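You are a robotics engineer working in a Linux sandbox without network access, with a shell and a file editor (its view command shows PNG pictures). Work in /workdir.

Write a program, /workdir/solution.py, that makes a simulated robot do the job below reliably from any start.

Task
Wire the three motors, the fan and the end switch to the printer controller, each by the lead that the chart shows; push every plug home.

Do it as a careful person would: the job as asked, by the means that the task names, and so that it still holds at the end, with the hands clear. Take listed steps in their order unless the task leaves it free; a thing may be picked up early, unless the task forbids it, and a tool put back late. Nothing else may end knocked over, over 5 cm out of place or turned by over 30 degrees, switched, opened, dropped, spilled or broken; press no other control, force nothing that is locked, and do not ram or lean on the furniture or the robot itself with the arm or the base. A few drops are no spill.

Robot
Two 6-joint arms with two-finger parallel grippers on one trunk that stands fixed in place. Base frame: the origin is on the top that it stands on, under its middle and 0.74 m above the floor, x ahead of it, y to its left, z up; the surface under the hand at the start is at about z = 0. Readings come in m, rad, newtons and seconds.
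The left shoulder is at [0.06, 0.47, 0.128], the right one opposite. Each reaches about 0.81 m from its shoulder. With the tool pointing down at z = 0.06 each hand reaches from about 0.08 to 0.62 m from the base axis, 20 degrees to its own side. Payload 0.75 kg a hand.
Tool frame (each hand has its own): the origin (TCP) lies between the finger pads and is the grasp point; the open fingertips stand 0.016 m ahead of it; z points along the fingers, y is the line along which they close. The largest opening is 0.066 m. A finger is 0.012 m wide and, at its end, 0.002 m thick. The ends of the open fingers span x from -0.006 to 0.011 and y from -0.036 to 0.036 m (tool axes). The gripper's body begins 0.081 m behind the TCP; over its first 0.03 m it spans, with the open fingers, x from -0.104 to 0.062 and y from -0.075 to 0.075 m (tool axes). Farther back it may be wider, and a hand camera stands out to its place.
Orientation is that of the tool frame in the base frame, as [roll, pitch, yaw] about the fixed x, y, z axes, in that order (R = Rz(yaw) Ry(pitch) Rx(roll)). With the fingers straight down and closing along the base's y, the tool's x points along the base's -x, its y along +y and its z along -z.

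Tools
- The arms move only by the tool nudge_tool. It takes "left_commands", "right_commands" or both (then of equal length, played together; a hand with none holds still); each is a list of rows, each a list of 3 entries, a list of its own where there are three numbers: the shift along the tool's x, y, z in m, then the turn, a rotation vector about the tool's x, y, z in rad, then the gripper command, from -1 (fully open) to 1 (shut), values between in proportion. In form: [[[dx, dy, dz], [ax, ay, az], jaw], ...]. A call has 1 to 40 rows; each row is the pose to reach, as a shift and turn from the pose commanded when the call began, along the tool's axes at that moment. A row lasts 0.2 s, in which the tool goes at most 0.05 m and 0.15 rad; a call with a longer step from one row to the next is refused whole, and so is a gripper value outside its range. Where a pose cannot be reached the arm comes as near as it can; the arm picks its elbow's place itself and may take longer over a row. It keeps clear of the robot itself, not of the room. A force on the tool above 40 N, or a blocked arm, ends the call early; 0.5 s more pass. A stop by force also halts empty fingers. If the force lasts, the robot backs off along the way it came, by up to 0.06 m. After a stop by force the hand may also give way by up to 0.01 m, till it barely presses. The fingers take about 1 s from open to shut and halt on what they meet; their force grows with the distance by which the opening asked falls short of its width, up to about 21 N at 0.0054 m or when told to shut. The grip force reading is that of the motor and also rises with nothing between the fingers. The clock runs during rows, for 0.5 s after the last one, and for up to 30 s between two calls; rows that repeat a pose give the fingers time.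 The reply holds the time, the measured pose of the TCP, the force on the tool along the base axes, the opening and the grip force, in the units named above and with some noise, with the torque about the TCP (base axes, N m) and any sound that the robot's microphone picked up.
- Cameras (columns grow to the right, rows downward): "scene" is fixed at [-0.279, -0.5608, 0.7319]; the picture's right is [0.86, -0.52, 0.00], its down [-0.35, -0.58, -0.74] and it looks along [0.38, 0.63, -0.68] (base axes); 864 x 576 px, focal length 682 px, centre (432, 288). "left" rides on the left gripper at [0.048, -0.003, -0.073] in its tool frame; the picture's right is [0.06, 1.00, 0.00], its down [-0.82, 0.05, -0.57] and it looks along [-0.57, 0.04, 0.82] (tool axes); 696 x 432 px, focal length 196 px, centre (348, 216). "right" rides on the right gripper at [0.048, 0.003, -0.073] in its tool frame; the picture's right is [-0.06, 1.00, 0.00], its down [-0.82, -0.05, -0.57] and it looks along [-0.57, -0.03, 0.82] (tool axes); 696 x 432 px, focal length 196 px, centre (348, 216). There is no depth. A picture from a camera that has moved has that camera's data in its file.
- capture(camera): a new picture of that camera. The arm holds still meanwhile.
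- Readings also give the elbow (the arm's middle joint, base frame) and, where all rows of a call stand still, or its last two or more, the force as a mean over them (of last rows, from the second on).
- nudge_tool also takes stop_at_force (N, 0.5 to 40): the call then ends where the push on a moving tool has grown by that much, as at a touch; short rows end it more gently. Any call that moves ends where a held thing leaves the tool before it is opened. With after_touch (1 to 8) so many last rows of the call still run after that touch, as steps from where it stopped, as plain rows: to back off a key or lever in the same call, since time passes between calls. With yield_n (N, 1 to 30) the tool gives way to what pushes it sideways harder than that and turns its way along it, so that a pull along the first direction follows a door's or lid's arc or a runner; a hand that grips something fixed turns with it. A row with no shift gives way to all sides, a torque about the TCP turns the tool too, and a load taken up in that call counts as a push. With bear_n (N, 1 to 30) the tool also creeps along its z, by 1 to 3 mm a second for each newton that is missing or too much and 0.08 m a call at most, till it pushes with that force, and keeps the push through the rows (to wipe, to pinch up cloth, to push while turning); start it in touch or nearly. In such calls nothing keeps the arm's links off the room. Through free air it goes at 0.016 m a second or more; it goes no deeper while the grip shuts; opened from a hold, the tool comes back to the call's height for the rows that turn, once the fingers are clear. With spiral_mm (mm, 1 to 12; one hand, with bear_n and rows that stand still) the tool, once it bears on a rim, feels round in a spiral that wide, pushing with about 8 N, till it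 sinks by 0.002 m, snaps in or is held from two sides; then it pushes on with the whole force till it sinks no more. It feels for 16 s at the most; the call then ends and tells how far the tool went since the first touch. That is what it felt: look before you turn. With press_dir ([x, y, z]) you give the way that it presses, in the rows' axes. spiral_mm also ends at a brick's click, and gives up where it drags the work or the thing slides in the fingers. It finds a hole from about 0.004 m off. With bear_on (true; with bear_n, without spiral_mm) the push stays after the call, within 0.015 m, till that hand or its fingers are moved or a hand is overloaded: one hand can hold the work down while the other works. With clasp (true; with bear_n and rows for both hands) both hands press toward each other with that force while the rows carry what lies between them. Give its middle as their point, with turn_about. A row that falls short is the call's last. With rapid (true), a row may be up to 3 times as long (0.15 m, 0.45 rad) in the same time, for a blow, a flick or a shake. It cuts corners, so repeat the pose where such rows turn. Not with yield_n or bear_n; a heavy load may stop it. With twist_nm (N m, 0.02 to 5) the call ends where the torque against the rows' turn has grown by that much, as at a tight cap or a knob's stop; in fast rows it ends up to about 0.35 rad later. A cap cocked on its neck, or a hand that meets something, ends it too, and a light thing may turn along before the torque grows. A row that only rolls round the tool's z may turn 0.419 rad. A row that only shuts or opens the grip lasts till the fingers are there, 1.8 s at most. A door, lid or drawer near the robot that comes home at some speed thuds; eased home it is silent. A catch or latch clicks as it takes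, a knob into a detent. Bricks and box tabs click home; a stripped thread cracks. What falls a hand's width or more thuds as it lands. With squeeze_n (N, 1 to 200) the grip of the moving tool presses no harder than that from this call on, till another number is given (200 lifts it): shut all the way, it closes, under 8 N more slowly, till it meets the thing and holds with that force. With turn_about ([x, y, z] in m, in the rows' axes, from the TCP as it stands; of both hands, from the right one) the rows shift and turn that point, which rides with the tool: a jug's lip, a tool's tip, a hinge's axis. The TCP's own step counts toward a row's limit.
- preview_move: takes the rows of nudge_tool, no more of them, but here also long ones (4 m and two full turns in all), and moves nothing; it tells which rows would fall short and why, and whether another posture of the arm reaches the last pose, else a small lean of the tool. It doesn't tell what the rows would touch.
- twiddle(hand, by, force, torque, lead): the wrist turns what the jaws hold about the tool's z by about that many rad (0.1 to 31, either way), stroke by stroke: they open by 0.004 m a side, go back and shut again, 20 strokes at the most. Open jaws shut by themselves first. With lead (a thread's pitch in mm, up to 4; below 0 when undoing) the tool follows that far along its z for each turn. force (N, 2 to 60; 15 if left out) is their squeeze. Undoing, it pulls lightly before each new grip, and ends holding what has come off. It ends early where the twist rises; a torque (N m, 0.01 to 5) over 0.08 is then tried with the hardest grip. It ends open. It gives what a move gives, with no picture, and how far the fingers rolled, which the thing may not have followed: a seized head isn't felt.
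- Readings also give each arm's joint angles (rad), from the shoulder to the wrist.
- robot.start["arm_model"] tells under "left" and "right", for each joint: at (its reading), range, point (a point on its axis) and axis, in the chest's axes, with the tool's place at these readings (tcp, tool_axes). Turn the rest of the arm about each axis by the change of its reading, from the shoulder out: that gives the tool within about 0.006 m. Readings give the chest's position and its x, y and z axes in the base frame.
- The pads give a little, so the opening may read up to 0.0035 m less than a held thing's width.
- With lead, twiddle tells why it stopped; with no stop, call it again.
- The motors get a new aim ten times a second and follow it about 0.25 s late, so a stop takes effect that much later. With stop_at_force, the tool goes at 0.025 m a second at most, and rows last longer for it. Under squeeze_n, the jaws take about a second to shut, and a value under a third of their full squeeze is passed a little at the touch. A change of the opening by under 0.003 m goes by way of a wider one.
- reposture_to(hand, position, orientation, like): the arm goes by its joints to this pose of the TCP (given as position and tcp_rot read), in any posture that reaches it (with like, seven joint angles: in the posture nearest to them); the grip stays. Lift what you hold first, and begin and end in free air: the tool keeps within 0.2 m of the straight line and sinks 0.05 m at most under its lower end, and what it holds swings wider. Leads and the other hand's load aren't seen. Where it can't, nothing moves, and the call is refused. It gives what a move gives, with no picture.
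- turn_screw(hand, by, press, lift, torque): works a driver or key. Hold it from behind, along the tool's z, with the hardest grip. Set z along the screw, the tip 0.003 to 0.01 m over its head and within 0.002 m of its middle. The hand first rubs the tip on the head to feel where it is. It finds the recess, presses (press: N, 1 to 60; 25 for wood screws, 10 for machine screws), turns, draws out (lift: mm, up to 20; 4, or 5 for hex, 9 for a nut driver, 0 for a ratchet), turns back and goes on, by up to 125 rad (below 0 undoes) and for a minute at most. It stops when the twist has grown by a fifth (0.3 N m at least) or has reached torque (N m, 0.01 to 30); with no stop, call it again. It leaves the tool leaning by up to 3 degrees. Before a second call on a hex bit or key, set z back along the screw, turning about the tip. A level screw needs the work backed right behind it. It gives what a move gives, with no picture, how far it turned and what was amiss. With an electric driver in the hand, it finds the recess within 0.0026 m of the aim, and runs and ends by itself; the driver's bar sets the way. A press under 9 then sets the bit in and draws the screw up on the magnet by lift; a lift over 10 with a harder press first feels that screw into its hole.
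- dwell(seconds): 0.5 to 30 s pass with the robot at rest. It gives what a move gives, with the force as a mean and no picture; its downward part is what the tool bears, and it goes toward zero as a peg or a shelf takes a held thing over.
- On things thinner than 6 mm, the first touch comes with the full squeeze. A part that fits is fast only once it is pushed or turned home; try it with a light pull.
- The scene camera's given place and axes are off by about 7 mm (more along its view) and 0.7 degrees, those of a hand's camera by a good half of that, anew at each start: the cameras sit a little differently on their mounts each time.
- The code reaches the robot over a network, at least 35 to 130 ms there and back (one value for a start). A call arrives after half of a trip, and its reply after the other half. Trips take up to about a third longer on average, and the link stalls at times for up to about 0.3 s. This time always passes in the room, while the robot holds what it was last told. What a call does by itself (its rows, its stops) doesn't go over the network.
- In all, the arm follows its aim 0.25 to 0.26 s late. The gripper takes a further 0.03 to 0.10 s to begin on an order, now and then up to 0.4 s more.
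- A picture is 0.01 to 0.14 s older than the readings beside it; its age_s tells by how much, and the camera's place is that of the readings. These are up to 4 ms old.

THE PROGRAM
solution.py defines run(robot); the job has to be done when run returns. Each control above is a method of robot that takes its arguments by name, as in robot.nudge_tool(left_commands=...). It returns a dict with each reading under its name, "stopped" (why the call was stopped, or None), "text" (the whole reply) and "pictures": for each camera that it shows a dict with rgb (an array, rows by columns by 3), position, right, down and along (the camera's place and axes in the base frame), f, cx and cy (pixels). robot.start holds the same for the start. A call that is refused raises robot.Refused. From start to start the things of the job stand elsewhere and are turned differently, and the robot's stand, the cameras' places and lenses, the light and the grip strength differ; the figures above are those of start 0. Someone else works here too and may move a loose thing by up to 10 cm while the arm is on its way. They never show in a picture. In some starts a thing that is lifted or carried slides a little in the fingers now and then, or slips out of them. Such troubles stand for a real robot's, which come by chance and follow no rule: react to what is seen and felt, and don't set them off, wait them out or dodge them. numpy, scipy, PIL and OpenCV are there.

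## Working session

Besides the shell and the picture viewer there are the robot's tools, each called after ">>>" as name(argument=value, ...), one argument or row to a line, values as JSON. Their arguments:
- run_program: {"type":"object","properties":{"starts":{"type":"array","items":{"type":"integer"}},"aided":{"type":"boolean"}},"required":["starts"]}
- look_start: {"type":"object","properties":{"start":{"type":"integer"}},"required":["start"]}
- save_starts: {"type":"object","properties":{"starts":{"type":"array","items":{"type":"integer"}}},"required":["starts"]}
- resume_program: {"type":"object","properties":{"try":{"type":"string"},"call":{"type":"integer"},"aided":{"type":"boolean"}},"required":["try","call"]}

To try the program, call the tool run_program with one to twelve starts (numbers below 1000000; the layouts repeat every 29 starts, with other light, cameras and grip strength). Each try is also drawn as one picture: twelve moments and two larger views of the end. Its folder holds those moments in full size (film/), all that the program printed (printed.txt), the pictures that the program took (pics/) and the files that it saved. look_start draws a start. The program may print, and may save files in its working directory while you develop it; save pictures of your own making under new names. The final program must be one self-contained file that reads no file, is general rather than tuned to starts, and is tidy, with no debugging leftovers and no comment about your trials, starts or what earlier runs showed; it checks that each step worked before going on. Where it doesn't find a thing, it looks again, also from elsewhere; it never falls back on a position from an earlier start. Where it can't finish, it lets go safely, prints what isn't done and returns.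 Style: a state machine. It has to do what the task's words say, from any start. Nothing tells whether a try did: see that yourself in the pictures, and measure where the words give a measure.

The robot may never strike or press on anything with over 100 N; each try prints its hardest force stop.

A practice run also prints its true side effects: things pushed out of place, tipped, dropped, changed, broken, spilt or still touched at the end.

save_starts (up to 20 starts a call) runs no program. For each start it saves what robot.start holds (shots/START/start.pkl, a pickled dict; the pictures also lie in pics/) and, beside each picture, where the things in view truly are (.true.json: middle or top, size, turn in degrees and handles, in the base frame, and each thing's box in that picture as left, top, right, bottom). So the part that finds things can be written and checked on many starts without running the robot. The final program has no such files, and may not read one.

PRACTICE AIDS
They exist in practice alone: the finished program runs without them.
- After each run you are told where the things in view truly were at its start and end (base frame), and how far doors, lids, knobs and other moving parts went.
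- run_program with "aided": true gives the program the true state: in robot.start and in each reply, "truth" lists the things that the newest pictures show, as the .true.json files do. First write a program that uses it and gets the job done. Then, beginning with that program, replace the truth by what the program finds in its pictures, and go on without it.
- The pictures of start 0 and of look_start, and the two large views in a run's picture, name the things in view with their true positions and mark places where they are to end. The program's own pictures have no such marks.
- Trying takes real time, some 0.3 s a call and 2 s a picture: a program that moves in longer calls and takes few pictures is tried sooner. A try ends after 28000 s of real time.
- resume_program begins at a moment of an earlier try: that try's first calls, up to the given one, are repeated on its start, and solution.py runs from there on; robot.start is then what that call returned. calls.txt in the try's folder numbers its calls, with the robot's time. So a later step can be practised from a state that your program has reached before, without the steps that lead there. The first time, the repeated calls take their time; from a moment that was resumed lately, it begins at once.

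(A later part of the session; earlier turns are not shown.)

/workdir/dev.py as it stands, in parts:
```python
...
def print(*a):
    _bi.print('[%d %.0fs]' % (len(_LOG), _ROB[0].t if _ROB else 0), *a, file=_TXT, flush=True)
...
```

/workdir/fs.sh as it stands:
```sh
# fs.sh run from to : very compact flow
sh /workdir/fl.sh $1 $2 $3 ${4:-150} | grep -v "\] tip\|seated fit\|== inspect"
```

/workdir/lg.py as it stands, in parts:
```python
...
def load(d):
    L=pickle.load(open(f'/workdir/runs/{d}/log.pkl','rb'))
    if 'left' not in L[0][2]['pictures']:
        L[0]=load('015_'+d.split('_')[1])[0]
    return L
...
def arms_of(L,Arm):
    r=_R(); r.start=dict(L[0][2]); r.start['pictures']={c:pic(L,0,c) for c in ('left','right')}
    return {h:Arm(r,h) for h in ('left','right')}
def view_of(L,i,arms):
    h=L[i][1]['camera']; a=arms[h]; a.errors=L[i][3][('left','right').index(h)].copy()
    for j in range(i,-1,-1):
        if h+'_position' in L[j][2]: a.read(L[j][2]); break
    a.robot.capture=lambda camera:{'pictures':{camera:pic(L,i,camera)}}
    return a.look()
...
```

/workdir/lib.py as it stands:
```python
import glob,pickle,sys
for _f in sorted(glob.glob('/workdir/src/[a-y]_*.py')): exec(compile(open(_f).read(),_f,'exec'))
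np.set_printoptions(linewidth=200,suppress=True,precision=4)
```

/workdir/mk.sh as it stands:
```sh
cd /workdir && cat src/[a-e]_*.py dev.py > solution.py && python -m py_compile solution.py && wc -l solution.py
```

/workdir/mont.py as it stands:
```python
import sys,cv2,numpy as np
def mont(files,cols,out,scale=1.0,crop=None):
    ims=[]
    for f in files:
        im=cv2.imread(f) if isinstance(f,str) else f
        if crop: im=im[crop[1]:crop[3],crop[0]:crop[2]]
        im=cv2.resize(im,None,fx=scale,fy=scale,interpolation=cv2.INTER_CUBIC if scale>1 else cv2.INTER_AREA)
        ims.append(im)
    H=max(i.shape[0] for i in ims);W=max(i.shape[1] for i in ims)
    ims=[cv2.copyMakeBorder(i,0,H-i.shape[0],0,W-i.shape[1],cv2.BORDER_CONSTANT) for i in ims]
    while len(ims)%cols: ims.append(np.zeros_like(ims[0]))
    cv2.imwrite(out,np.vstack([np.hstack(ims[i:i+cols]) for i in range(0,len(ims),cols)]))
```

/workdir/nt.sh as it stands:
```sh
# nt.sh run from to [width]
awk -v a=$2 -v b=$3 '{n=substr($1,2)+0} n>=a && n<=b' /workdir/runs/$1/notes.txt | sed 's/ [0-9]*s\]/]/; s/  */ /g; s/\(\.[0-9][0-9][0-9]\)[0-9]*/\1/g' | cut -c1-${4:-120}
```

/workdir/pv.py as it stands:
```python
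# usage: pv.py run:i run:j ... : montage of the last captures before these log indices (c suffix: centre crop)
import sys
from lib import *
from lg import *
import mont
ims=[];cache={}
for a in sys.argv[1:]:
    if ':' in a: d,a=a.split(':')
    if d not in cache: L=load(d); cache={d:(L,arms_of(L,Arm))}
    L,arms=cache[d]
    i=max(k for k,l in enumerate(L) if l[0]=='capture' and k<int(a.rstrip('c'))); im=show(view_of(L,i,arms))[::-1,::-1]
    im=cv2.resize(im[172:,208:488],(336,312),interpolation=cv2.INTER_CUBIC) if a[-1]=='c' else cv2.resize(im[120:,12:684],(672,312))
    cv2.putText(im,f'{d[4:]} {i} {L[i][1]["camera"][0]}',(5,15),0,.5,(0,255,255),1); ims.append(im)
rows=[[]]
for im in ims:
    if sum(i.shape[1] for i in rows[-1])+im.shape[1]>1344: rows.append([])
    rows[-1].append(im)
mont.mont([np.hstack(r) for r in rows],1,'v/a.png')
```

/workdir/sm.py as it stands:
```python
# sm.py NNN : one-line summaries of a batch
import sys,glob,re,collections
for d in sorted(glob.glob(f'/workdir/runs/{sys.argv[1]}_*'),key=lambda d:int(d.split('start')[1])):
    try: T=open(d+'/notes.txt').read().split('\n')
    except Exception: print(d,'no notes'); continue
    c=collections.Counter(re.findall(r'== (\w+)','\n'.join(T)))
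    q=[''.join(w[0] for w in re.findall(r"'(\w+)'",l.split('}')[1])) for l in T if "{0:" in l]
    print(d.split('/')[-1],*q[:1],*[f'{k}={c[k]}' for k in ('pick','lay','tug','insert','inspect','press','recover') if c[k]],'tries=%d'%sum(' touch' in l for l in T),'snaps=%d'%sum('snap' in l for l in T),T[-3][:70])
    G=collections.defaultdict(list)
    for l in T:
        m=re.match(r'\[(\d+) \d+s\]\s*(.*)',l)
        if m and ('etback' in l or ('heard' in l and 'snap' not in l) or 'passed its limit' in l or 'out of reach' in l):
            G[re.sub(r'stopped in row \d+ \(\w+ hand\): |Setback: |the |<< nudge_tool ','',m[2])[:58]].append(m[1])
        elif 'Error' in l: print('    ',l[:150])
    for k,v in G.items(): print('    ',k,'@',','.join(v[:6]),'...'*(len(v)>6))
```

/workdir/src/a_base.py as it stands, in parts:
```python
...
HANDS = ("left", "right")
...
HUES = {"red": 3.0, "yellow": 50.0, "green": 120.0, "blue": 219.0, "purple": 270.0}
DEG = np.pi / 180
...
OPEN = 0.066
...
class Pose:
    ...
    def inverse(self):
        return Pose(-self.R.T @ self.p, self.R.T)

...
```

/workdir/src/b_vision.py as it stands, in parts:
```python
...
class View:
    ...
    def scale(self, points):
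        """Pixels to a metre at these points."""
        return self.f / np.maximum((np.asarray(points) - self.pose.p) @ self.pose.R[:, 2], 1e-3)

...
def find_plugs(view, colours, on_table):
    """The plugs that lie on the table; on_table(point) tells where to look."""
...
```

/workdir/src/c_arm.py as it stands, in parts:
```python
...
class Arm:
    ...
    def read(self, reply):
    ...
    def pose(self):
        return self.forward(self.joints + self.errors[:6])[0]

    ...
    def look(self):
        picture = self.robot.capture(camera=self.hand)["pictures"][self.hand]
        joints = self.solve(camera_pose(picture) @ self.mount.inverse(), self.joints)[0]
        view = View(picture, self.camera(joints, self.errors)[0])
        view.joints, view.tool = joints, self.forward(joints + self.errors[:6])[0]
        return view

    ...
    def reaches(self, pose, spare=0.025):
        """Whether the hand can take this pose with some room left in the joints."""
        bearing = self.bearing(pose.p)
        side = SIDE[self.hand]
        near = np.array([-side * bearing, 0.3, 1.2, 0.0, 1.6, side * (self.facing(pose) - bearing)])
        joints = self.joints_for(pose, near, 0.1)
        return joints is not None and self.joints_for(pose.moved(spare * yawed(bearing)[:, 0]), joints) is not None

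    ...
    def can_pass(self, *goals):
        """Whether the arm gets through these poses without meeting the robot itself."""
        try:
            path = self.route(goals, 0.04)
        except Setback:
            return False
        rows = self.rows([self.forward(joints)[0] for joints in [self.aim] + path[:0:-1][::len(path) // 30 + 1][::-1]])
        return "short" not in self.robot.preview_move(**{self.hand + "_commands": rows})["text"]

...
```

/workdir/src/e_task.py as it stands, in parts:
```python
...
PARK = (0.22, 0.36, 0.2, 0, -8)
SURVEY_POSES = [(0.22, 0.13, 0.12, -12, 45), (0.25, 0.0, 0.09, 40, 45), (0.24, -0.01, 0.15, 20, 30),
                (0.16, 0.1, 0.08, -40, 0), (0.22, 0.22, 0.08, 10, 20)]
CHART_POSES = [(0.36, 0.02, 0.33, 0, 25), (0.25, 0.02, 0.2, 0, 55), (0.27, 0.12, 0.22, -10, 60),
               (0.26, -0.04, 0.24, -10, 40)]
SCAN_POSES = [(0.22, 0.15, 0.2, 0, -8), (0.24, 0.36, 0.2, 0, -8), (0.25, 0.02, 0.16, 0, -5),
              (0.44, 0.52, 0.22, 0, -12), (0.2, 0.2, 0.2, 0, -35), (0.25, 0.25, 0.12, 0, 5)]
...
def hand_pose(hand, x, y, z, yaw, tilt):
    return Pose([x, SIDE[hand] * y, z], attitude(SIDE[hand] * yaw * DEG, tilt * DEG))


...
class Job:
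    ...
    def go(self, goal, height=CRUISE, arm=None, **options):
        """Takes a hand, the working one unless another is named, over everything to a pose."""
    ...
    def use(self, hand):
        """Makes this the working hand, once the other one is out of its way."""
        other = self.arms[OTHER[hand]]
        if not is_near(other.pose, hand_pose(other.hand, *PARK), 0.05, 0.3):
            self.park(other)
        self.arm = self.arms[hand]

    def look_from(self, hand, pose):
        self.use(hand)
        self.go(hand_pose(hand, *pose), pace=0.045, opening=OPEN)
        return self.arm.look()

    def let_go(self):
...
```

>>> run_program(
  starts=[47,33,36,37,38,41,45,46],
  aided=true,
)

```text
start 47: the program ran to its end; ended at 286 s after 314 calls; force stops 0; side effects: none; picture: runs/020_start47/film.png
truly, at the start (base frame, m): red lead middle [0.037, -0.061, 0.004]; red plug middle [0.141, 0.004, 0.006], turned -81.0 degrees; red plug middle [0.162, -0.08, 0.006], turned -79.0 degrees; blue lead middle [0.125, 0.363, 0.003]; blue plug middle [0.249, 0.359, 0.006], turned -111.0 degrees; blue plug middle [0.22, 0.284, 0.006], turned -111.0 degrees; green lead middle [0.093, 0.133, 0.003]; green plug middle [0.191, 0.21, 0.006], turned -71.0 degrees; green plug middle [0.217, 0.134, 0.006], turned -71.0 degrees; yellow lead middle [0.009, -0.209, 0.003]; yellow plug middle [0.132, -0.222, 0.006], turned -115.0 degrees; yellow plug middle [0.098, -0.294, 0.006], turned -115.0 degrees; purple lead middle [0.129, 0.01, 0.003]; purple plug middle [0.237, 0.071, 0.006], turned -79.0 degrees; purple plug middle [0.252, -0.007, 0.006], turned -79.0 degrees; wiring chart middle [0.493, -0.033, 0.133], turned -90.0 degrees
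truly, at the end (base frame, m): red lead middle [0.037, -0.061, 0.004]; red plug middle [0.141, 0.004, 0.006], turned -81.0 degrees; red plug middle [0.162, -0.08, 0.006], turned -79.0 degrees; blue lead middle [0.125, 0.363, 0.003]; blue plug middle [0.249, 0.359, 0.006], turned -111.0 degrees; blue plug middle [0.22, 0.284, 0.006], turned -111.0 degrees; green lead middle [0.093, 0.133, 0.003]; green plug middle [0.191, 0.21, 0.006], turned -71.0 degrees; green plug middle [0.217, 0.134, 0.006], turned -71.0 degrees; yellow lead middle [0.009, -0.209, 0.003]; yellow plug middle [0.132, -0.222, 0.006], turned -115.0 degrees; yellow plug middle [0.098, -0.294, 0.006], turned -115.0 degrees; purple lead middle [0.129, 0.01, 0.003]; purple plug middle [0.237, 0.071, 0.006], turned -79.0 degrees; purple plug middle [0.252, -0.007, 0.006], turned -79.0 degrees; wiring chart middle [0.493, -0.033, 0.133], turned -90.0 degrees
[315 286s] Not plugged in: X motor, Y motor, X port, Z port, Y port, STOP port, FAN port, Z motor, fan, end switch

start 33: the program ran to its end; ended at 283 s after 314 calls; force stops 0; side effects: none; picture: runs/020_start33/film.png
truly, at the start (base frame, m): red lead middle [0.067, -0.181, 0.003]; red plug middle [0.159, -0.097, 0.006], turned -67.0 degrees; red plug middle [0.191, -0.171, 0.006], turned -67.0 degrees; blue lead middle [0.194, 0.487, 0.003]; blue plug middle [0.312, 0.45, 0.006], turned -126.0 degrees; blue plug middle [0.266, 0.386, 0.006], turned -126.0 degrees; green lead middle [0.052, 0.134, 0.004]; green plug middle [0.147, 0.222, 0.006], turned -58.0 degrees; green plug middle [0.163, 0.156, 0.006], turned -55.0 degrees; yellow lead middle [0.104, -0.285, 0.003]; yellow plug middle [0.227, -0.267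, 0.006], turned -100.0 degrees; yellow plug middle [0.213, -0.346, 0.006], turned -100.0 degrees; purple lead middle [0.092, 0.055, 0.003]; purple plug middle [0.207, 0.096, 0.006], turned -86.0 degrees; purple plug middle [0.211, 0.02, 0.006], turned -90.0 degrees; wiring chart middle [0.512, -0.016, 0.133], turned -90.0 degrees
truly, at the end (base frame, m): red lead middle [0.067, -0.181, 0.003]; red plug middle [0.159, -0.097, 0.006], turned -67.0 degrees; red plug middle [0.191, -0.171, 0.006], turned -67.0 degrees; blue lead middle [0.194, 0.487, 0.003]; blue plug middle [0.312, 0.45, 0.006], turned -126.0 degrees; blue plug middle [0.266, 0.386, 0.006], turned -126.0 degrees; green lead middle [0.052, 0.134, 0.004]; green plug middle [0.147, 0.222, 0.006], turned -58.0 degrees; green plug middle [0.163, 0.156, 0.006], turned -55.0 degrees; yellow lead middle [0.104, -0.285, 0.003]; yellow plug middle [0.227, -0.267, 0.006], turned -100.0 degrees; yellow plug middle [0.213, -0.346, 0.006], turned -100.0 degrees; purple lead middle [0.092, 0.055, 0.003]; purple plug middle [0.207, 0.096, 0.006], turned -86.0 degrees; purple plug middle [0.211, 0.02, 0.006], turned -90.0 degrees
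[315 283s] Not plugged in: X motor, Y motor, X port, Z port, Y port, STOP port, FAN port, Z motor, fan, end switch

start 36: the program ran to its end; ended at 268 s after 314 calls; force stops 0; side effects: none; picture: runs/020_start36/film.png
truly, at the start (base frame, m): red lead middle [-0.021, -0.029, 0.002]; red plug middle [0.099, 0.004, 0.006], turned -94.0 degrees; red plug middle [0.094, -0.076, 0.006], turned -94.0 degrees; blue lead middle [0.071, 0.382, 0.003]; blue plug middle [0.19, 0.349, 0.006], turned -124.0 degrees; blue plug middle [0.145, 0.283, 0.006], turned -124.0 degrees; green lead middle [0.084, 0.154, 0.003]; green plug middle [0.205, 0.19, 0.006], turned -93.0 degrees; green plug middle [0.198, 0.115, 0.007], turned -87.0 degrees; yellow lead middle [0.003, -0.226, 0.003]; yellow plug middle [0.123, -0.257, 0.006], turned -123.0 degrees; yellow plug middle [0.079, -0.323, 0.006], turned -123.0 degrees; purple lead middle [0.093, 0.099, 0.004]; purple plug middle [0.212, 0.068, 0.006], turned -123.0 degrees; purple plug middle [0.169, 0.001, 0.006], turned -123.0 degrees; wiring chart middle [0.525, 0.004, 0.133], turned -89.0 degrees
truly, at the end (base frame, m): red lead middle [-0.021, -0.029, 0.002]; red plug middle [0.099, 0.004, 0.006], turned -94.0 degrees; red plug middle [0.094, -0.076, 0.006], turned -94.0 degrees; blue lead middle [0.071, 0.382, 0.003]; blue plug middle [0.19, 0.349, 0.006], turned -124.0 degrees; blue plug middle [0.145, 0.283, 0.006], turned -124.0 degrees; green lead middle [0.084, 0.154, 0.003]; green plug middle [0.205, 0.19, 0.006], turned -93.0 degrees; green plug middle [0.198, 0.115, 0.007], turned -87.0 degrees; yellow lead middle [0.003, -0.226, 0.003]; yellow plug middle [0.123, -0.257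, 0.006], turned -123.0 degrees; yellow plug middle [0.079, -0.323, 0.006], turned -123.0 degrees; purple lead middle [0.093, 0.099, 0.004]; purple plug middle [0.212, 0.068, 0.006], turned -123.0 degrees; purple plug middle [0.169, 0.001, 0.006], turned -123.0 degrees
[315 268s] Not plugged in: X motor, Y motor, X port, Z port, Y port, STOP port, FAN port, Z motor, fan, end switch

start 37: the program ran to its end; ended at 293 s after 314 calls; force stops 0; side effects: none; picture: runs/020_start37/film.png
truly, at the start (base frame, m): red lead middle [0.107, -0.119, 0.004]; red plug middle [0.231, -0.118, 0.006], turned -109.0 degrees; red plug middle [0.205, -0.194, 0.006], turned -109.0 degrees; blue lead middle [-0.051, 0.24, 0.0]; blue plug middle [0.055, 0.303, 0.006], turned -78.0 degrees; blue plug middle [0.072, 0.225, 0.006], turned -79.0 degrees; green lead middle [0.072, 0.207, 0.003]; green plug middle [0.195, 0.192, 0.006], turned -116.0 degrees; green plug middle [0.16, 0.12, 0.006], turned -116.0 degrees; yellow lead middle [0.093, -0.361, 0.003]; yellow plug middle [0.211, -0.4, 0.006], turned -89.0 degrees; purple lead middle [0.115, -0.043, 0.003]; purple plug middle [0.185, 0.059, 0.006], turned -53.0 degrees; purple plug middle [0.233, -0.005, 0.006], turned -54.0 degrees; wiring chart middle [0.527, -0.075, 0.133], turned -90.0 degrees
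truly, at the end (base frame, m): red lead middle [0.107, -0.119, 0.004]; red plug middle [0.231, -0.118, 0.006], turned -109.0 degrees; red plug middle [0.205, -0.194, 0.006], turned -109.0 degrees; blue lead middle [-0.051, 0.24, 0.0]; blue plug middle [0.055, 0.303, 0.006], turned -78.0 degrees; blue plug middle [0.072, 0.225, 0.006], turned -79.0 degrees; green lead middle [0.072, 0.207, 0.003]; green plug middle [0.195, 0.192, 0.006], turned -116.0 degrees; green plug middle [0.16, 0.12, 0.006], turned -116.0 degrees; yellow lead middle [0.093, -0.361, 0.003]; yellow plug middle [0.21, -0.32, 0.006], turned -89.0 degrees; yellow plug middle [0.211, -0.4, 0.006], turned -89.0 degrees; purple lead middle [0.115, -0.043, 0.003]; purple plug middle [0.185, 0.059, 0.006], turned -53.0 degrees; purple plug middle [0.233, -0.005, 0.006], turned -54.0 degrees; wiring chart middle [0.527, -0.075, 0.133], turned -90.0 degrees
[315 293s] Not plugged in: X motor, Y motor, X port, Z port, Y port, STOP port, FAN port, Z motor, fan, end switch

start 38: the program ran to its end; ended at 269 s after 314 calls; force stops 0; side effects: none; picture: runs/020_start38/film.png
truly, at the start (base frame, m): red lead middle [0.022, -0.015, 0.003]; red plug middle [0.143, 0.013, 0.006], turned -97.0 degrees; red plug middle [0.133, -0.076, 0.006], turned -100.0 degrees; blue lead middle [0.125, 0.273, 0.003]; blue plug middle [0.238, 0.324, 0.006], turned -85.0 degrees; blue plug middle [0.246, 0.244, 0.006], turned -85.0 degrees; green lead middle [0.101, 0.1, 0.003]; green plug middle [0.191, 0.185, 0.006], turned -65.0 degrees; green plug middle [0.224, 0.112, 0.006], turned -65.0 degrees; yellow lead middle [0.01, -0.313, 0.003]; yellow plug middle [0.121, -0.257, 0.006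], turned -82.0 degrees; yellow plug middle [0.132, -0.336, 0.006], turned -82.0 degrees; purple lead middle [0.136, -0.083, 0.003]; purple plug middle [0.249, -0.03, 0.006], turned -84.0 degrees; purple plug middle [0.257, -0.11, 0.006], turned -85.0 degrees; wiring chart middle [0.52, -0.025, 0.133], turned -87.0 degrees
truly, at the end (base frame, m): red lead middle [0.022, -0.015, 0.003]; red plug middle [0.143, 0.013, 0.006], turned -97.0 degrees; red plug middle [0.133, -0.076, 0.006], turned -100.0 degrees; blue lead middle [0.125, 0.273, 0.003]; blue plug middle [0.238, 0.324, 0.006], turned -85.0 degrees; blue plug middle [0.246, 0.244, 0.006], turned -85.0 degrees; green lead middle [0.101, 0.1, 0.003]; green plug middle [0.191, 0.185, 0.006], turned -65.0 degrees; green plug middle [0.224, 0.112, 0.006], turned -65.0 degrees; yellow lead middle [0.01, -0.313, 0.003]; yellow plug middle [0.121, -0.257, 0.006], turned -82.0 degrees; yellow plug middle [0.132, -0.336, 0.006], turned -82.0 degrees; purple lead middle [0.136, -0.083, 0.003]; purple plug middle [0.249, -0.03, 0.006], turned -84.0 degrees; purple plug middle [0.257, -0.11, 0.006], turned -85.0 degrees
[315 270s] Not plugged in: X motor, Y motor, X port, Z port, Y port, STOP port, FAN port, Z motor, fan, end switch

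start 41: the program ran to its end; ended at 289 s after 314 calls; force stops 0; side effects: none; picture: runs/020_start41/film.png
truly, at the start (base frame, m): red lead middle [0.096, -0.14, 0.003]; red plug middle [0.211, -0.095, 0.006], turned -88.0 degrees; red plug middle [0.215, -0.175, 0.006], turned -88.0 degrees; blue lead middle [-0.035, 0.192, 0.002]; blue plug middle [0.073, 0.252, 0.006], turned -80.0 degrees; blue plug middle [0.087, 0.173, 0.006], turned -80.0 degrees; green lead middle [-0.003, 0.066, 0.003]; green plug middle [0.119, 0.085, 0.006], turned -100.0 degrees; green plug middle [0.105, 0.006, 0.006], turned -100.0 degrees; yellow lead middle [0.121, -0.292, 0.003]; yellow plug middle [0.243, -0.268, 0.006], turned -98.0 degrees; yellow plug middle [0.232, -0.347, 0.006], turned -98.0 degrees; purple lead middle [0.099, 0.017, 0.003]; purple plug middle [0.221, 0.041, 0.006], turned -98.0 degrees; purple plug middle [0.21, -0.038, 0.006], turned -98.0 degrees; wiring chart middle [0.498, -0.018, 0.133], turned -88.0 degrees
truly, at the end (base frame, m): red lead middle [0.096, -0.14, 0.003]; red plug middle [0.211, -0.095, 0.006], turned -88.0 degrees; red plug middle [0.215, -0.175, 0.006], turned -88.0 degrees; blue lead middle [-0.035, 0.192, 0.002]; blue plug middle [0.073, 0.252, 0.006], turned -80.0 degrees; blue plug middle [0.087, 0.173, 0.006], turned -80.0 degrees; green lead middle [-0.003, 0.066, 0.003]; green plug middle [0.119, 0.085, 0.006], turned -100.0 degrees; green plug middle [0.105, 0.006, 0.006], turned -100.0 degrees; yellow lead middle [0.121, -0.292, 0.003]; yellow plug middle [0.243, -0.268, 0.006], turned -98.0 degrees; yellow plug middle [0.232, -0.347, 0.006], turned -98.0 degrees; purple lead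 middle [0.099, 0.017, 0.003]; purple plug middle [0.221, 0.041, 0.006], turned -98.0 degrees; purple plug middle [0.21, -0.038, 0.006], turned -98.0 degrees; wiring chart middle [0.498, -0.018, 0.133], turned -88.0 degrees
[315 289s] Not plugged in: X motor, Y motor, X port, Z port, Y port, STOP port, FAN port, Z motor, fan, end switch

start 45: the program ran to its end; ended at 271 s after 314 calls; force stops 0; side effects: none; picture: runs/020_start45/film.png
truly, at the start (base frame, m): red lead middle [0.035, -0.17, 0.003]; red plug middle [0.131, -0.092, 0.006], turned -70.0 degrees; red plug middle [0.159, -0.166, 0.007], turned -70.0 degrees; blue lead middle [0.109, 0.352, 0.003]; blue plug middle [0.232, 0.366, 0.006], turned -103.0 degrees; blue plug middle [0.214, 0.288, 0.006], turned -103.0 degrees; green lead middle [0.134, 0.181, 0.003]; green plug middle [0.245, 0.237, 0.006], turned -82.0 degrees; green plug middle [0.256, 0.158, 0.006], turned -82.0 degrees; yellow lead middle [0.059, -0.203, 0.004]; yellow plug middle [0.179, -0.249, 0.006], turned -129.0 degrees; purple lead middle [0.069, -0.07, 0.003]; purple plug middle [0.155, 0.01, 0.006], turned -58.0 degrees; purple plug middle [0.197, -0.058, 0.006], turned -58.0 degrees; wiring chart middle [0.513, 0.001, 0.133], turned -87.0 degrees
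truly, at the end (base frame, m): red lead middle [0.035, -0.17, 0.003]; red plug middle [0.131, -0.092, 0.006], turned -70.0 degrees; red plug middle [0.159, -0.166, 0.007], turned -70.0 degrees; blue lead middle [0.109, 0.352, 0.003]; blue plug middle [0.232, 0.366, 0.006], turned -103.0 degrees; blue plug middle [0.214, 0.288, 0.006], turned -103.0 degrees; green lead middle [0.134, 0.181, 0.003]; green plug middle [0.245, 0.237, 0.006], turned -82.0 degrees; green plug middle [0.256, 0.158, 0.006], turned -82.0 degrees; yellow lead middle [0.059, -0.203, 0.004]; yellow plug middle [0.179, -0.249, 0.006], turned -129.0 degrees; yellow plug middle [0.118, -0.307, 0.006], turned -127.0 degrees; purple lead middle [0.069, -0.07, 0.003]; purple plug middle [0.155, 0.01, 0.006], turned -58.0 degrees; purple plug middle [0.197, -0.058, 0.006], turned -58.0 degrees
[315 270s] Not plugged in: X motor, Y motor, X port, Z port, Y port, STOP port, FAN port, Z motor, fan, end switch

start 46: the program ran to its end; ended at 268 s after 314 calls; force stops 0; side effects: none; picture: runs/020_start46/film.png
truly, at the start (base frame, m): red lead middle [0.118, -0.217, 0.003]; red plug middle [0.213, -0.168, 0.006], turned -64.0 degrees; red plug middle [0.249, -0.239, 0.006], turned -64.0 degrees; blue lead middle [0.108, 0.33, 0.003]; blue plug middle [0.209, 0.401, 0.006], turned -74.0 degrees; blue plug middle [0.231, 0.324, 0.006], turned -74.0 degrees; green lead middle [0.112, 0.079, 0.003]; green plug middle [0.178, 0.183, 0.006], turned -52.0 degrees; green plug middle [0.229, 0.121, 0.006], turned -52.0 degrees; yellow lead middle [0.047, -0.29, 0.003]; yellow plug middle [0.169, -0.267, 0.006], turned -98.0 degrees; purple lead middle [0.104, 0.013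, 0.004]; purple plug middle [0.216, 0.065, 0.006], turned -80.0 degrees; purple plug middle [0.224, -0.01, 0.006], turned -84.0 degrees; wiring chart middle [0.503, 0.118, 0.133], turned -90.0 degrees
truly, at the end (base frame, m): red lead middle [0.118, -0.217, 0.003]; red plug middle [0.213, -0.168, 0.006], turned -64.0 degrees; red plug middle [0.249, -0.239, 0.006], turned -64.0 degrees; blue lead middle [0.108, 0.33, 0.003]; blue plug middle [0.209, 0.401, 0.006], turned -74.0 degrees; blue plug middle [0.231, 0.324, 0.006], turned -74.0 degrees; green lead middle [0.112, 0.079, 0.003]; green plug middle [0.178, 0.183, 0.006], turned -52.0 degrees; green plug middle [0.229, 0.121, 0.006], turned -52.0 degrees; yellow lead middle [0.047, -0.29, 0.003]; yellow plug middle [0.169, -0.267, 0.006], turned -98.0 degrees; yellow plug middle [0.157, -0.347, 0.006], turned -98.0 degrees; purple lead middle [0.104, 0.013, 0.004]; purple plug middle [0.216, 0.065, 0.006], turned -80.0 degrees; purple plug middle [0.224, -0.01, 0.006], turned -84.0 degrees; wiring chart middle [0.503, 0.118, 0.133], turned -90.0 degrees
[315 268s] Not plugged in: X motor, Y motor, X port, Z port, Y port, STOP port, FAN port, Z motor, fan, end switch
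```

```bash
cd /workdir; sh nt.sh 020_start47 30 55 260 | head -12; sed -n 33,46p runs/020_start47/calls.txt | cut -c1-200; python - <<'E'
from lg import *
L=load('020_start47')
for i in range(35,44): print(i,L[i][0],L[i][2]['text'][:400].replace('\n',' | ') if L[i][0]=='preview_move' else '')
E
```

```text
[35] == read_chart [None] None right
[35] unwind
[38] Setback: the right hand can't get to [ 0.36 -0.02 0.33]
[38] == recover [None] None right
[42] == read_chart [None] None right
[42] unwind
[45] Setback: the right hand can't get to [ 0.36 -0.02 0.33]
[45] == recover [None] None right
[49] == read_chart [None] None right
[49] unwind
[52] Setback: the right hand can't get to [ 0.36 -0.02 0.33]
[52] == recover [None] None right
33 42.7 s nudge_tool
34 42.8 s capture
35 43.2 s preview_move
36 44.7 s nudge_tool
37 46.3 s reposture_to
38 47.4 s nudge_tool
39 49.0 s nudge_tool
40 49.1 s preview_move
41 50.1 s nudge_tool
42 50.3 s preview_move
43 51.3 s nudge_tool
44 52.2 s reposture_to
45 53.2 s nudge_tool
46 54.9 s nudge_tool
35 preview_move every row is in reach
36 nudge_tool 
37 reposture_to 
38 nudge_tool 
39 nudge_tool 
40 preview_move every row is in reach
41 nudge_tool 
42 preview_move every row is in reach
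43 nudge_tool 
```

```bash
cd /workdir && cat > rc.py <<'E'
from lib import *
from lg import *
C=[(0.36,0.02,0.33,0,25),(0.33,0.04,0.3,0,30),(0.33,0.04,0.3,-20,35),(0.34,0.06,0.28,-20,30),(0.34,0.04,0.28,0,30),(0.36,0.08,0.28,-15,30),(0.36,0.08,0.3,-30,35),(0.38,0.06,0.3,-30,40),(0.32,0.04,0.27,0,25)]
for d in ['020_start47','020_start33','019_start17','019_start13']:
    L=load(d); arms=arms_of(L,Arm)
    print(d,[''.join('.+'[int(arms[h].reaches(hand_pose(h,*c),s))] for h in HANDS for s in (0.0,0.025)) for c in C])
    print('   others',[int(all(arms[h].reaches(hand_pose(h,*c),0.0) for h in HANDS)) for c in [PARK]+SURVEY_POSES+CHART_POSES+SCAN_POSES])
for c in C:
    cam=(hand_pose('left',*c)@arms['left'].mount).p
    print(c,cam, 'x at z=.03 over controller edge',round(0.385+(0.385-cam[0])*0.03/(cam[2]-0.06),3))
E
python rc.py
```

```text
020_start47 ['....', '++++', '++++', '++++', '++++', '++++', '++++', '++++', '++++']
   others [1, 1, 1, 1, 1, 1, 0, 1, 1, 1, 1, 1, 1, 1, 1, 1]
020_start33 ['....', '++++', '++++', '++++', '++++', '++++', '++++', '++++', '++++']
   others [1, 1, 1, 1, 1, 1, 0, 1, 1, 1, 1, 1, 1, 1, 1, 1]
019_start17 ['....', '++++', '++++', '++++', '++++', '++++', '++++', '++++', '++++']
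   others [1, 1, 1, 1, 1, 1, 0, 1, 1, 1, 1, 1, 1, 1, 1, 1]
019_start13 ['....', '++++', '++++', '++++', '++++', '++++', '++++', '++++', '++++']
   others [1, 1, 1, 1, 1, 1, 0, 1, 1, 1, 1, 1, 1, 1, 1, 1]
(0.36, 0.02, 0.33, 0, 25) [0.2846 0.0168 0.3758] x at z=.03 over controller edge 0.395
(0.33, 0.04, 0.3, 0, 30) [0.2509 0.0368 0.339 ] x at z=.03 over controller edge 0.399
(0.33, 0.04, 0.3, -20, 35) [0.2517 0.0651 0.332 ] x at z=.03 over controller edge 0.4
(0.34, 0.06, 0.28, -20, 30) [0.2646 0.084  0.319 ] x at z=.03 over controller edge 0.399
(0.34, 0.04, 0.28, 0, 30) [0.2609 0.0368 0.319 ] x at z=.03 over controller edge 0.399
(0.36, 0.08, 0.28, -15, 30) [0.2828 0.0973 0.319 ] x at z=.03 over controller edge 0.397
(0.36, 0.08, 0.3, -30, 35) [0.2872 0.1183 0.332 ] x at z=.03 over controller edge 0.396
(0.38, 0.06, 0.3, -30, 40) [0.3051 0.0995 0.3247] x at z=.03 over controller edge 0.394
(0.32, 0.04, 0.27, 0, 25) [0.2446 0.0368 0.3158] x at z=.03 over controller edge 0.401
```

```bash
cd /workdir && python - <<'E'
p='src/e_task.py'; s=open(p).read()
def rep(a,b):
    global s
    assert s.count(a)==1,(s.count(a),a)
    s=s.replace(a,b)
rep("(0.36, 0.02, 0.33, 0, 25)","(0.36, 0.06, 0.28, -10, 30)")
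rep('''        self.use(hand)
        self.go(hand_pose(hand, *pose), pace=0.045, opening=OPEN)
        return self.arm.look()
''','''        """A picture from this pose of a hand, or from as far as it gets."""
        self.use(hand)
        try:
            self.go(hand_pose(hand, *pose), pace=0.045, opening=OPEN)
        except Setback as setback:
            print("Looking from short of the place:", setback)
        return self.arm.look()
''')
open(p,'w').write(s)
E
sh mk.sh; python rc.py | sed -n 2p; rm -rf runs/020_*/pics
```

```text
1739 solution.py
   others [1, 1, 1, 1, 1, 1, 1, 1, 1, 1, 1, 1, 1, 1, 1, 1]
```

>>> run_program(
  starts=[47],
  aided=true,
)

```text
start 47: the program ran to its end; ended at 1143 s after 930 calls; force stops 0; side effects: none; picture: runs/021_start47/film.png
truly, at the start (base frame, m): red lead middle [0.037, -0.061, 0.004]; red plug middle [0.141, 0.004, 0.006], turned -81.0 degrees; red plug middle [0.162, -0.08, 0.006], turned -79.0 degrees; blue lead middle [0.125, 0.363, 0.003]; blue plug middle [0.249, 0.359, 0.006], turned -111.0 degrees; blue plug middle [0.22, 0.284, 0.006], turned -111.0 degrees; green lead middle [0.093, 0.133, 0.003]; green plug middle [0.191, 0.21, 0.006], turned -71.0 degrees; green plug middle [0.217, 0.134, 0.006], turned -71.0 degrees; yellow lead middle [0.009, -0.209, 0.003]; yellow plug middle [0.132, -0.222, 0.006], turned -115.0 degrees; yellow plug middle [0.098, -0.294, 0.006], turned -115.0 degrees; purple lead middle [0.129, 0.01, 0.003]; purple plug middle [0.237, 0.071, 0.006], turned -79.0 degrees; purple plug middle [0.252, -0.007, 0.006], turned -79.0 degrees; wiring chart middle [0.493, -0.033, 0.133], turned -90.0 degrees
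truly, at the end (base frame, m): red lead middle [0.189, 0.135, 0.014]; red plug middle [0.276, 0.27, 0.029], turned -89.0 degrees; red plug middle [0.277, 0.08, 0.03], turned -90.0 degrees; blue lead middle [0.165, 0.087, 0.014]; blue plug middle [0.277, 0.175, 0.03], turned -90.0 degrees; blue plug middle [0.277, 0.0, 0.03], turned -90.0 degrees; green lead middle [0.17, -0.063, 0.013]; green plug middle [0.277, 0.04, 0.03], turned -90.0 degrees; green plug middle [0.276, -0.175, 0.03], turned -90.0 degrees; yellow lead middle [0.188, -0.142, 0.021]; yellow plug middle [0.275, -0.082, 0.031], turned 95.0 degrees; yellow plug middle [0.276, -0.265, 0.03], turned -90.0 degrees; purple lead middle [0.204, -0.183, 0.015]; purple plug middle [0.276, -0.04, 0.029], turned -90.0 degrees; purple plug middle [0.276, -0.348, 0.03], turned -96.0 degrees; wiring chart middle [0.493, -0.033, 0.133], turned -90.0 degrees
[931 1143s] All five leads are plugged in.
```

```bash
cd /workdir; python sm.py 021; sh fs.sh 021_start47 30 900 125 | grep -v "held \[\|width\|near" | sed 's/\[.bo.*//' | cut -c1-100 | grep -v "== insert" | head -80; python pv.py 021_start47:40
```

```text
021_start47 rpygbrygbp pick=22 lay=12 tug=1 insert=11 inspect=10 tries=13 snaps=10 [931 1143s] All five leads are plugged in.
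[35] == read_chart [None] None right
[38] == plan [None] None right
[46] {0: 'red', 1: 'blue', 2: 'red', 3: 'green', 4: 'blue', 5: 'purple', 6: 'yellow', 7: 'green', 8:
[46] plugs green [<green 0.194 0.210 z5.8 yaw19 s0.84>, <green 0.219 0.134 z6.0 yaw19 s0.83>] 
[50] spot body facing 19 left
[58] lay at [0.192 0.018 0.006] -25.0 
[69] plugs green [<green 0.194 0.210 z6.1 yaw18 s0.84>, <green 0.194 0.019 z6.6 yaw-24 s0.89>] 
[83] plugs red [<red 0.143 0.003 z8.2 yaw8 s0.87 R83>, <red 0.163 -0.080 z8.4 yaw10 s0.84 R79>] 
[94] spot body facing 9 right
[102] lay at [0.172 0.088 0.006] 0.0 
[116] plugs red [<red 0.174 0.087 z6.2 yaw2 s0.85>, <red 0.168 -0.079 z6.3 yaw-19 s0.86>] 
[120] spot body facing 3 left
[155] plugs red [<red 0.130 -0.044 z5.5 yaw-82 s0.72>] 
[161] spot body facing -83 left
[191] plugs purple [<purple 0.259 0.069 z6.0 yaw-14 s0.83>, <purple 0.255 -0.008 z5.9 yaw-6 s0.80>] 
[198] spot body facing -6 left
[206] lay at [ 0.18 -0.04 0.006] 0.0 
[217] plugs purple [<purple 0.261 0.068 z5.9 yaw-1 s0.81>, <purple 0.190 -0.046 z8.8 yaw-12 s0.86 R-
[227] spot body facing -11 left
[235] lay at [ 0.172 -0.081 0.006] 0.0 
[246] plugs purple [<purple 0.259 0.068 z6.0 yaw-1 s0.83>, <purple 0.178 -0.082 z9.0 yaw-21 s0.88 R-
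[256] spot body facing -23 left
[264] lay at [ 0.156 -0.114 0.006] 0.0 
[272] unwind
[279] plugs purple [<purple 0.258 0.066 z6.2 yaw4 s0.81>, <purple 0.160 -0.116 z5.9 yaw-31 s0.85>] 
[283] spot body facing -32 right
[316] plugs purple [<purple 0.190 -0.007 z6.1 yaw66 s0.85>] 
[320] spot body facing 66 right
[349] plugs yellow [<yellow 0.164 -0.204 z6.7 yaw-12 s0.75>, <yellow 0.098 -0.294 z6.7 yaw-24 s0.79>
[361] spot body facing -12 right
[376] lay at [ 0.164 -0.072 0.006] 0.0 
[403] plugs yellow [<yellow 0.183 -0.069 z6.8 yaw10 s0.46 COV>, <yellow 0.100 -0.296 z6.6 yaw-61 s0.
[423] plugs yellow [<yellow 0.184 -0.071 z8.5 yaw22 s0.49 COV R86>, <yellow 0.100 -0.296 z6.4 yaw-61
[423] == tug  6 left
[436] lay at [ 0.204 -0.127 0.006] 0.0 
[456] plugs yellow [<yellow 0.187 -0.171 z6.8 yaw-59 s0.72>, <yellow 0.074 -0.323 z5.8 yaw-120 s0.77
[460] spot body facing -63 right
[466] again [-2.934 3.126 3.492 -0.228 -0.613 -1.098]
[473] lay at [ 0.156 -0.074 0.006] 10.0 AWRY
[500] plugs yellow [<yellow 0.159 -0.095 z8.6 yaw61 s0.80 R-88>, <yellow 0.077 -0.314 z6.0 yaw-123 s
[504] spot body facing 61 right
[511] lay at [0.18 0.066 0.006] 0.0 AWRY
[524] plugs yellow [<yellow 0.190 0.023 z6.5 yaw169 s0.58>, <yellow 0.144 -0.226 z8.6 yaw-95 s0.56 R
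[529] spot body facing 173 right
[555] << nudge_tool ['stopped in row 1 (right hand): the arm was blocked (hand on something outside)
[571] << nudge_tool ['stopped in row 5 (right hand): the arm was blocked (hand on something outside)
[572] << nudge_tool ['stopped in row 4 (right hand): the arm was blocked (hand on something outside)
[591] << nudge_tool ['stopped in row 5 (right hand): the arm was blocked (hand on something outside)
[592] << nudge_tool ['stopped in row 4 (right hand): the arm was blocked (hand on something outside)
[621] plugs yellow [<yellow 0.141 -0.228 z6.3 yaw-99 s0.71>] 
[630] spot body facing 80 right
[637] lay at [ 0.188 -0.198 0.006] 0.0 
[649] plugs yellow [<yellow 0.180 -0.217 z7.2 yaw-32 s0.80 R7>] 
[654] rolled 17.250 15
[654] spot body facing -32 right
[696] plugs green [<green 0.193 0.210 z5.8 yaw43 s0.85>, <green 0.223 -0.090 z5.7 yaw-42 s0.68>] 
[700] spot nose facing -42 right
[707] lay at [ 0.148 -0.088 0.006] 0.0 
[734] plugs green [<green 0.194 0.209 z5.8 yaw49 s0.85>, <green 0.148 -0.085 z6.0 yaw-37 s0.44 COV>]
[738] spot boot facing -40 right
[745] lay at [ 0.18 -0.046 0.006] 0.0 
[756] plugs green [<green 0.195 0.207 z7.9 yaw49 s0.82 R13>, <green 0.182 -0.047 z6.0 yaw-21 s0.69>]
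[760] spot body facing -21 right
[792] plugs green [<green 0.182 0.132 z6.4 yaw71 s0.84>] 
[796] spot body facing 71 left
[825] plugs blue [<blue 0.252 0.358 z5.9 yaw-21 s0.87>, <blue 0.223 0.283 z5.8 yaw-21 s0.86>] 
[829] spot body facing -21 left
[858] plugs blue [<blue 0.235 0.302 z8.4 yaw60 s0.83 R-80>] 
[865] spot body facing 60 left
```

View /workdir/v/a.png

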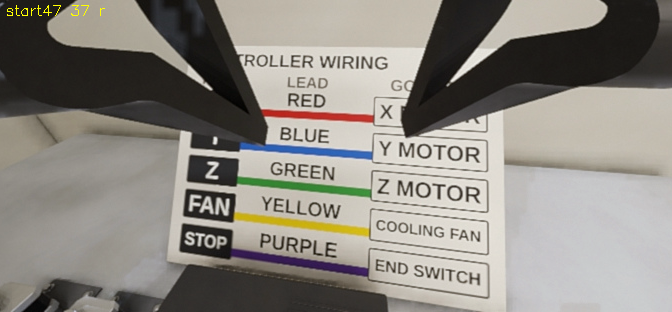

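```bash
cd /workdir && sh nt.sh 021_start47 76 95 130 | grep "plugs\|near\|spot"; sh nt.sh 021_start47 215 258 130 | grep "plugs\|near\|spot"; cat > oe.py <<'E'
import sys,re
from lib import *
from lg import *
rows=[]
for d in sys.argv[1:]:
    L=load(d); arms=arms_of(L,Arm)
    for i,l in enumerate(L):
        if l[0]!='capture' or i<38: continue
        T=[x for x in l[2].get('truth') or [] if x['name'].endswith('plug')]
        v=view_of(L,i,arms)
        if v.tool.p[2]<0.055 or abs(v.tool.p[0]-0.262)<0.012 and v.tool.p[2]<0.1: continue
        for p in find_plugs(v,HUES,lambda g:(g[...,0]<0.286)&(g[...,0]>-0.08)&(np.abs(g[...,1])<0.68)):
            t=[x for x in T if x['name'].startswith(p.colour) and np.linalg.norm(np.array(x['centre'][:2])-p.pose.p[:2])<0.012]
            if t and p.score>0.5:
                x=t[0]; h=x['foot_top_z'][1]-x['foot_top_z'][0]
                if x['centre'][2]<0.012: rows.append((d,i,p.colour,v.scale(p.pose.p),h,x['centre'][2],x['tilt'],p.roll/DEG,p.score,p.dbg,l[1]['camera'],v.pose.inverse()(p.pose.p),p.pose.inverse()(v.pose.p)))
pickle.dump(rows,open('oe_%s.pkl'%sys.argv[1],'wb'))
E
export OMP_NUM_THREADS=1; (python oe.py 021_start47 019_start14 019_start2 019_start10 & python oe.py 019_start17 019_start16 019_start13 019_start15; wait) 2>&1 | tail -3; ls oe_*
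```

```text
[83] plugs red [<red 0.143 0.003 z8.2 yaw8 s0.87 R83>, <red 0.163 -0.080 z8.4 yaw10 s0.84 R79>] ['bo bo no ', 'bo bo no ']
[86] near <red 0.143 0.005 z6.2 yaw9 s0.87> bo bo no 
[93] near <red 0.142 0.005 z6.9 yaw9 s0.81> bo bo no 
[94] spot body facing 9 right
[217] plugs purple [<purple 0.261 0.068 z5.9 yaw-1 s0.81>, <purple 0.190 -0.046 z8.8 yaw-12 s0.86 R-82>] ['boX boX noX ', 'bo bo n
[220] near <purple 0.190 -0.046 z6.3 yaw-11 s0.82> bo bo no 
[226] near <purple 0.190 -0.046 z6.7 yaw-11 s0.80> bo bo no 
[227] spot body facing -11 left
[246] plugs purple [<purple 0.259 0.068 z6.0 yaw-1 s0.83>, <purple 0.178 -0.082 z9.0 yaw-21 s0.88 R-77>] ['boX boX noX ', 'bo bo n
[249] near <purple 0.178 -0.083 z6.0 yaw-23 s0.87> bo bo no 
[255] near <purple 0.177 -0.083 z6.9 yaw-23 s0.80> bo bo no 
[256] spot body facing -23 left
oe_019_start17.pkl
oe_021_start47.pkl
```

```bash
cd /workdir && cat > oe2.py <<'E'
import pickle,glob,numpy as np,collections
R=sum([pickle.load(open(f,'rb')) for f in glob.glob('oe_*.pkl')],[])
print(len(R))
def cls(r):
    h,z,tilt=r[4],r[5],r[6]
    return 'flat' if h<0.0135 and z<0.0068 else 'edge' if 0.0155<=h<=0.0175 and 0.0075<=z<=0.0085 and tilt>=88 else 'other'
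for lo,hi in ((380,600),(600,750),(750,900),(900,1100),(1100,1400),(1400,5000)):
    c=collections.Counter((cls(r),'E' if abs(r[7])>50 else 'c' if abs(r[7])>13 else 'F') for r in R if lo<=r[3]<hi)
    print(lo,hi,sorted(c.items()))
print('by run, flat misjudged');
for d in sorted({r[0] for r in R}):
    for h in ('left','right'):
        a=[r for r in R if r[0]==d and r[10]==h and cls(r)=='flat']; print(d,h,len(a),sum(abs(r[7])>50 for r in a),end='; ')
print()
m=np.array([[r[9][1][0]-r[9][0][0],cls(r)=='flat',r[3]] for r in R if cls(r)!='other'])
for lo,hi in ((380,750),(750,1100),(1100,5000)):
    s=(m[:,2]>=lo)&(m[:,2]<hi)
    print(lo,'flat',np.percentile(m[s&(m[:,1]==1),0],[5,50,90,95,99]).round(2),'edge',np.percentile(m[s&(m[:,1]==0),0],[1,5,25,50,95]).round(2) if (s&(m[:,1]==0)).any() else '')
E
python oe2.py
```

```text
1224
380 600 [(('flat', 'F'), 2), (('flat', 'c'), 2)]
600 750 [(('edge', 'E'), 2), (('edge', 'F'), 1), (('flat', 'E'), 43), (('flat', 'F'), 78), (('flat', 'c'), 17), (('other', 'E'), 1), (('other', 'F'), 4), (('other', 'c'), 5)]
750 900 [(('edge', 'E'), 1), (('edge', 'F'), 1), (('flat', 'E'), 53), (('flat', 'F'), 271), (('flat', 'c'), 27), (('other', 'E'), 7), (('other', 'F'), 19)]
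900 1100 [(('flat', 'E'), 29), (('flat', 'F'), 209), (('flat', 'c'), 15), (('other', 'E'), 10), (('other', 'F'), 28), (('other', 'c'), 5)]
1100 1400 [(('edge', 'E'), 1), (('flat', 'E'), 4), (('flat', 'F'), 86), (('flat', 'c'), 7), (('other', 'E'), 3), (('other', 'F'), 9), (('other', 'c'), 1)]
1400 5000 [(('edge', 'E'), 3), (('edge', 'c'), 1), (('flat', 'E'), 1), (('flat', 'F'), 238), (('flat', 'c'), 1), (('other', 'E'), 12), (('other', 'F'), 26), (('other', 'c'), 1)]
by run, flat misjudged
019_start10 left 45 11; 019_start10 right 52 4; 019_start13 left 26 2; 019_start13 right 63 11; 019_start14 left 55 9; 019_start14 right 47 3; 019_start15 left 73 12; 019_start15 right 53 3; 019_start16 left 105 11; 019_start16 right 80 4; 019_start17 left 53 7; 019_start17 right 63 10; 019_start2 left 83 12; 019_start2 right 88 7; 021_start47 left 112 15; 021_start47 right 85 9; 
380 flat [-0.22 -0.02  0.02  0.04  0.13] edge [-0.01 -0.01 -0.01  0.    0.08]
750 flat [-0.26 -0.08  0.01  0.02  0.06] edge [-0.26 -0.24 -0.16 -0.05  0.13]
1100 flat [-0.47 -0.3  -0.11 -0.04  0.02] edge [-0.25 -0.19  0.11  0.34  0.38]
```

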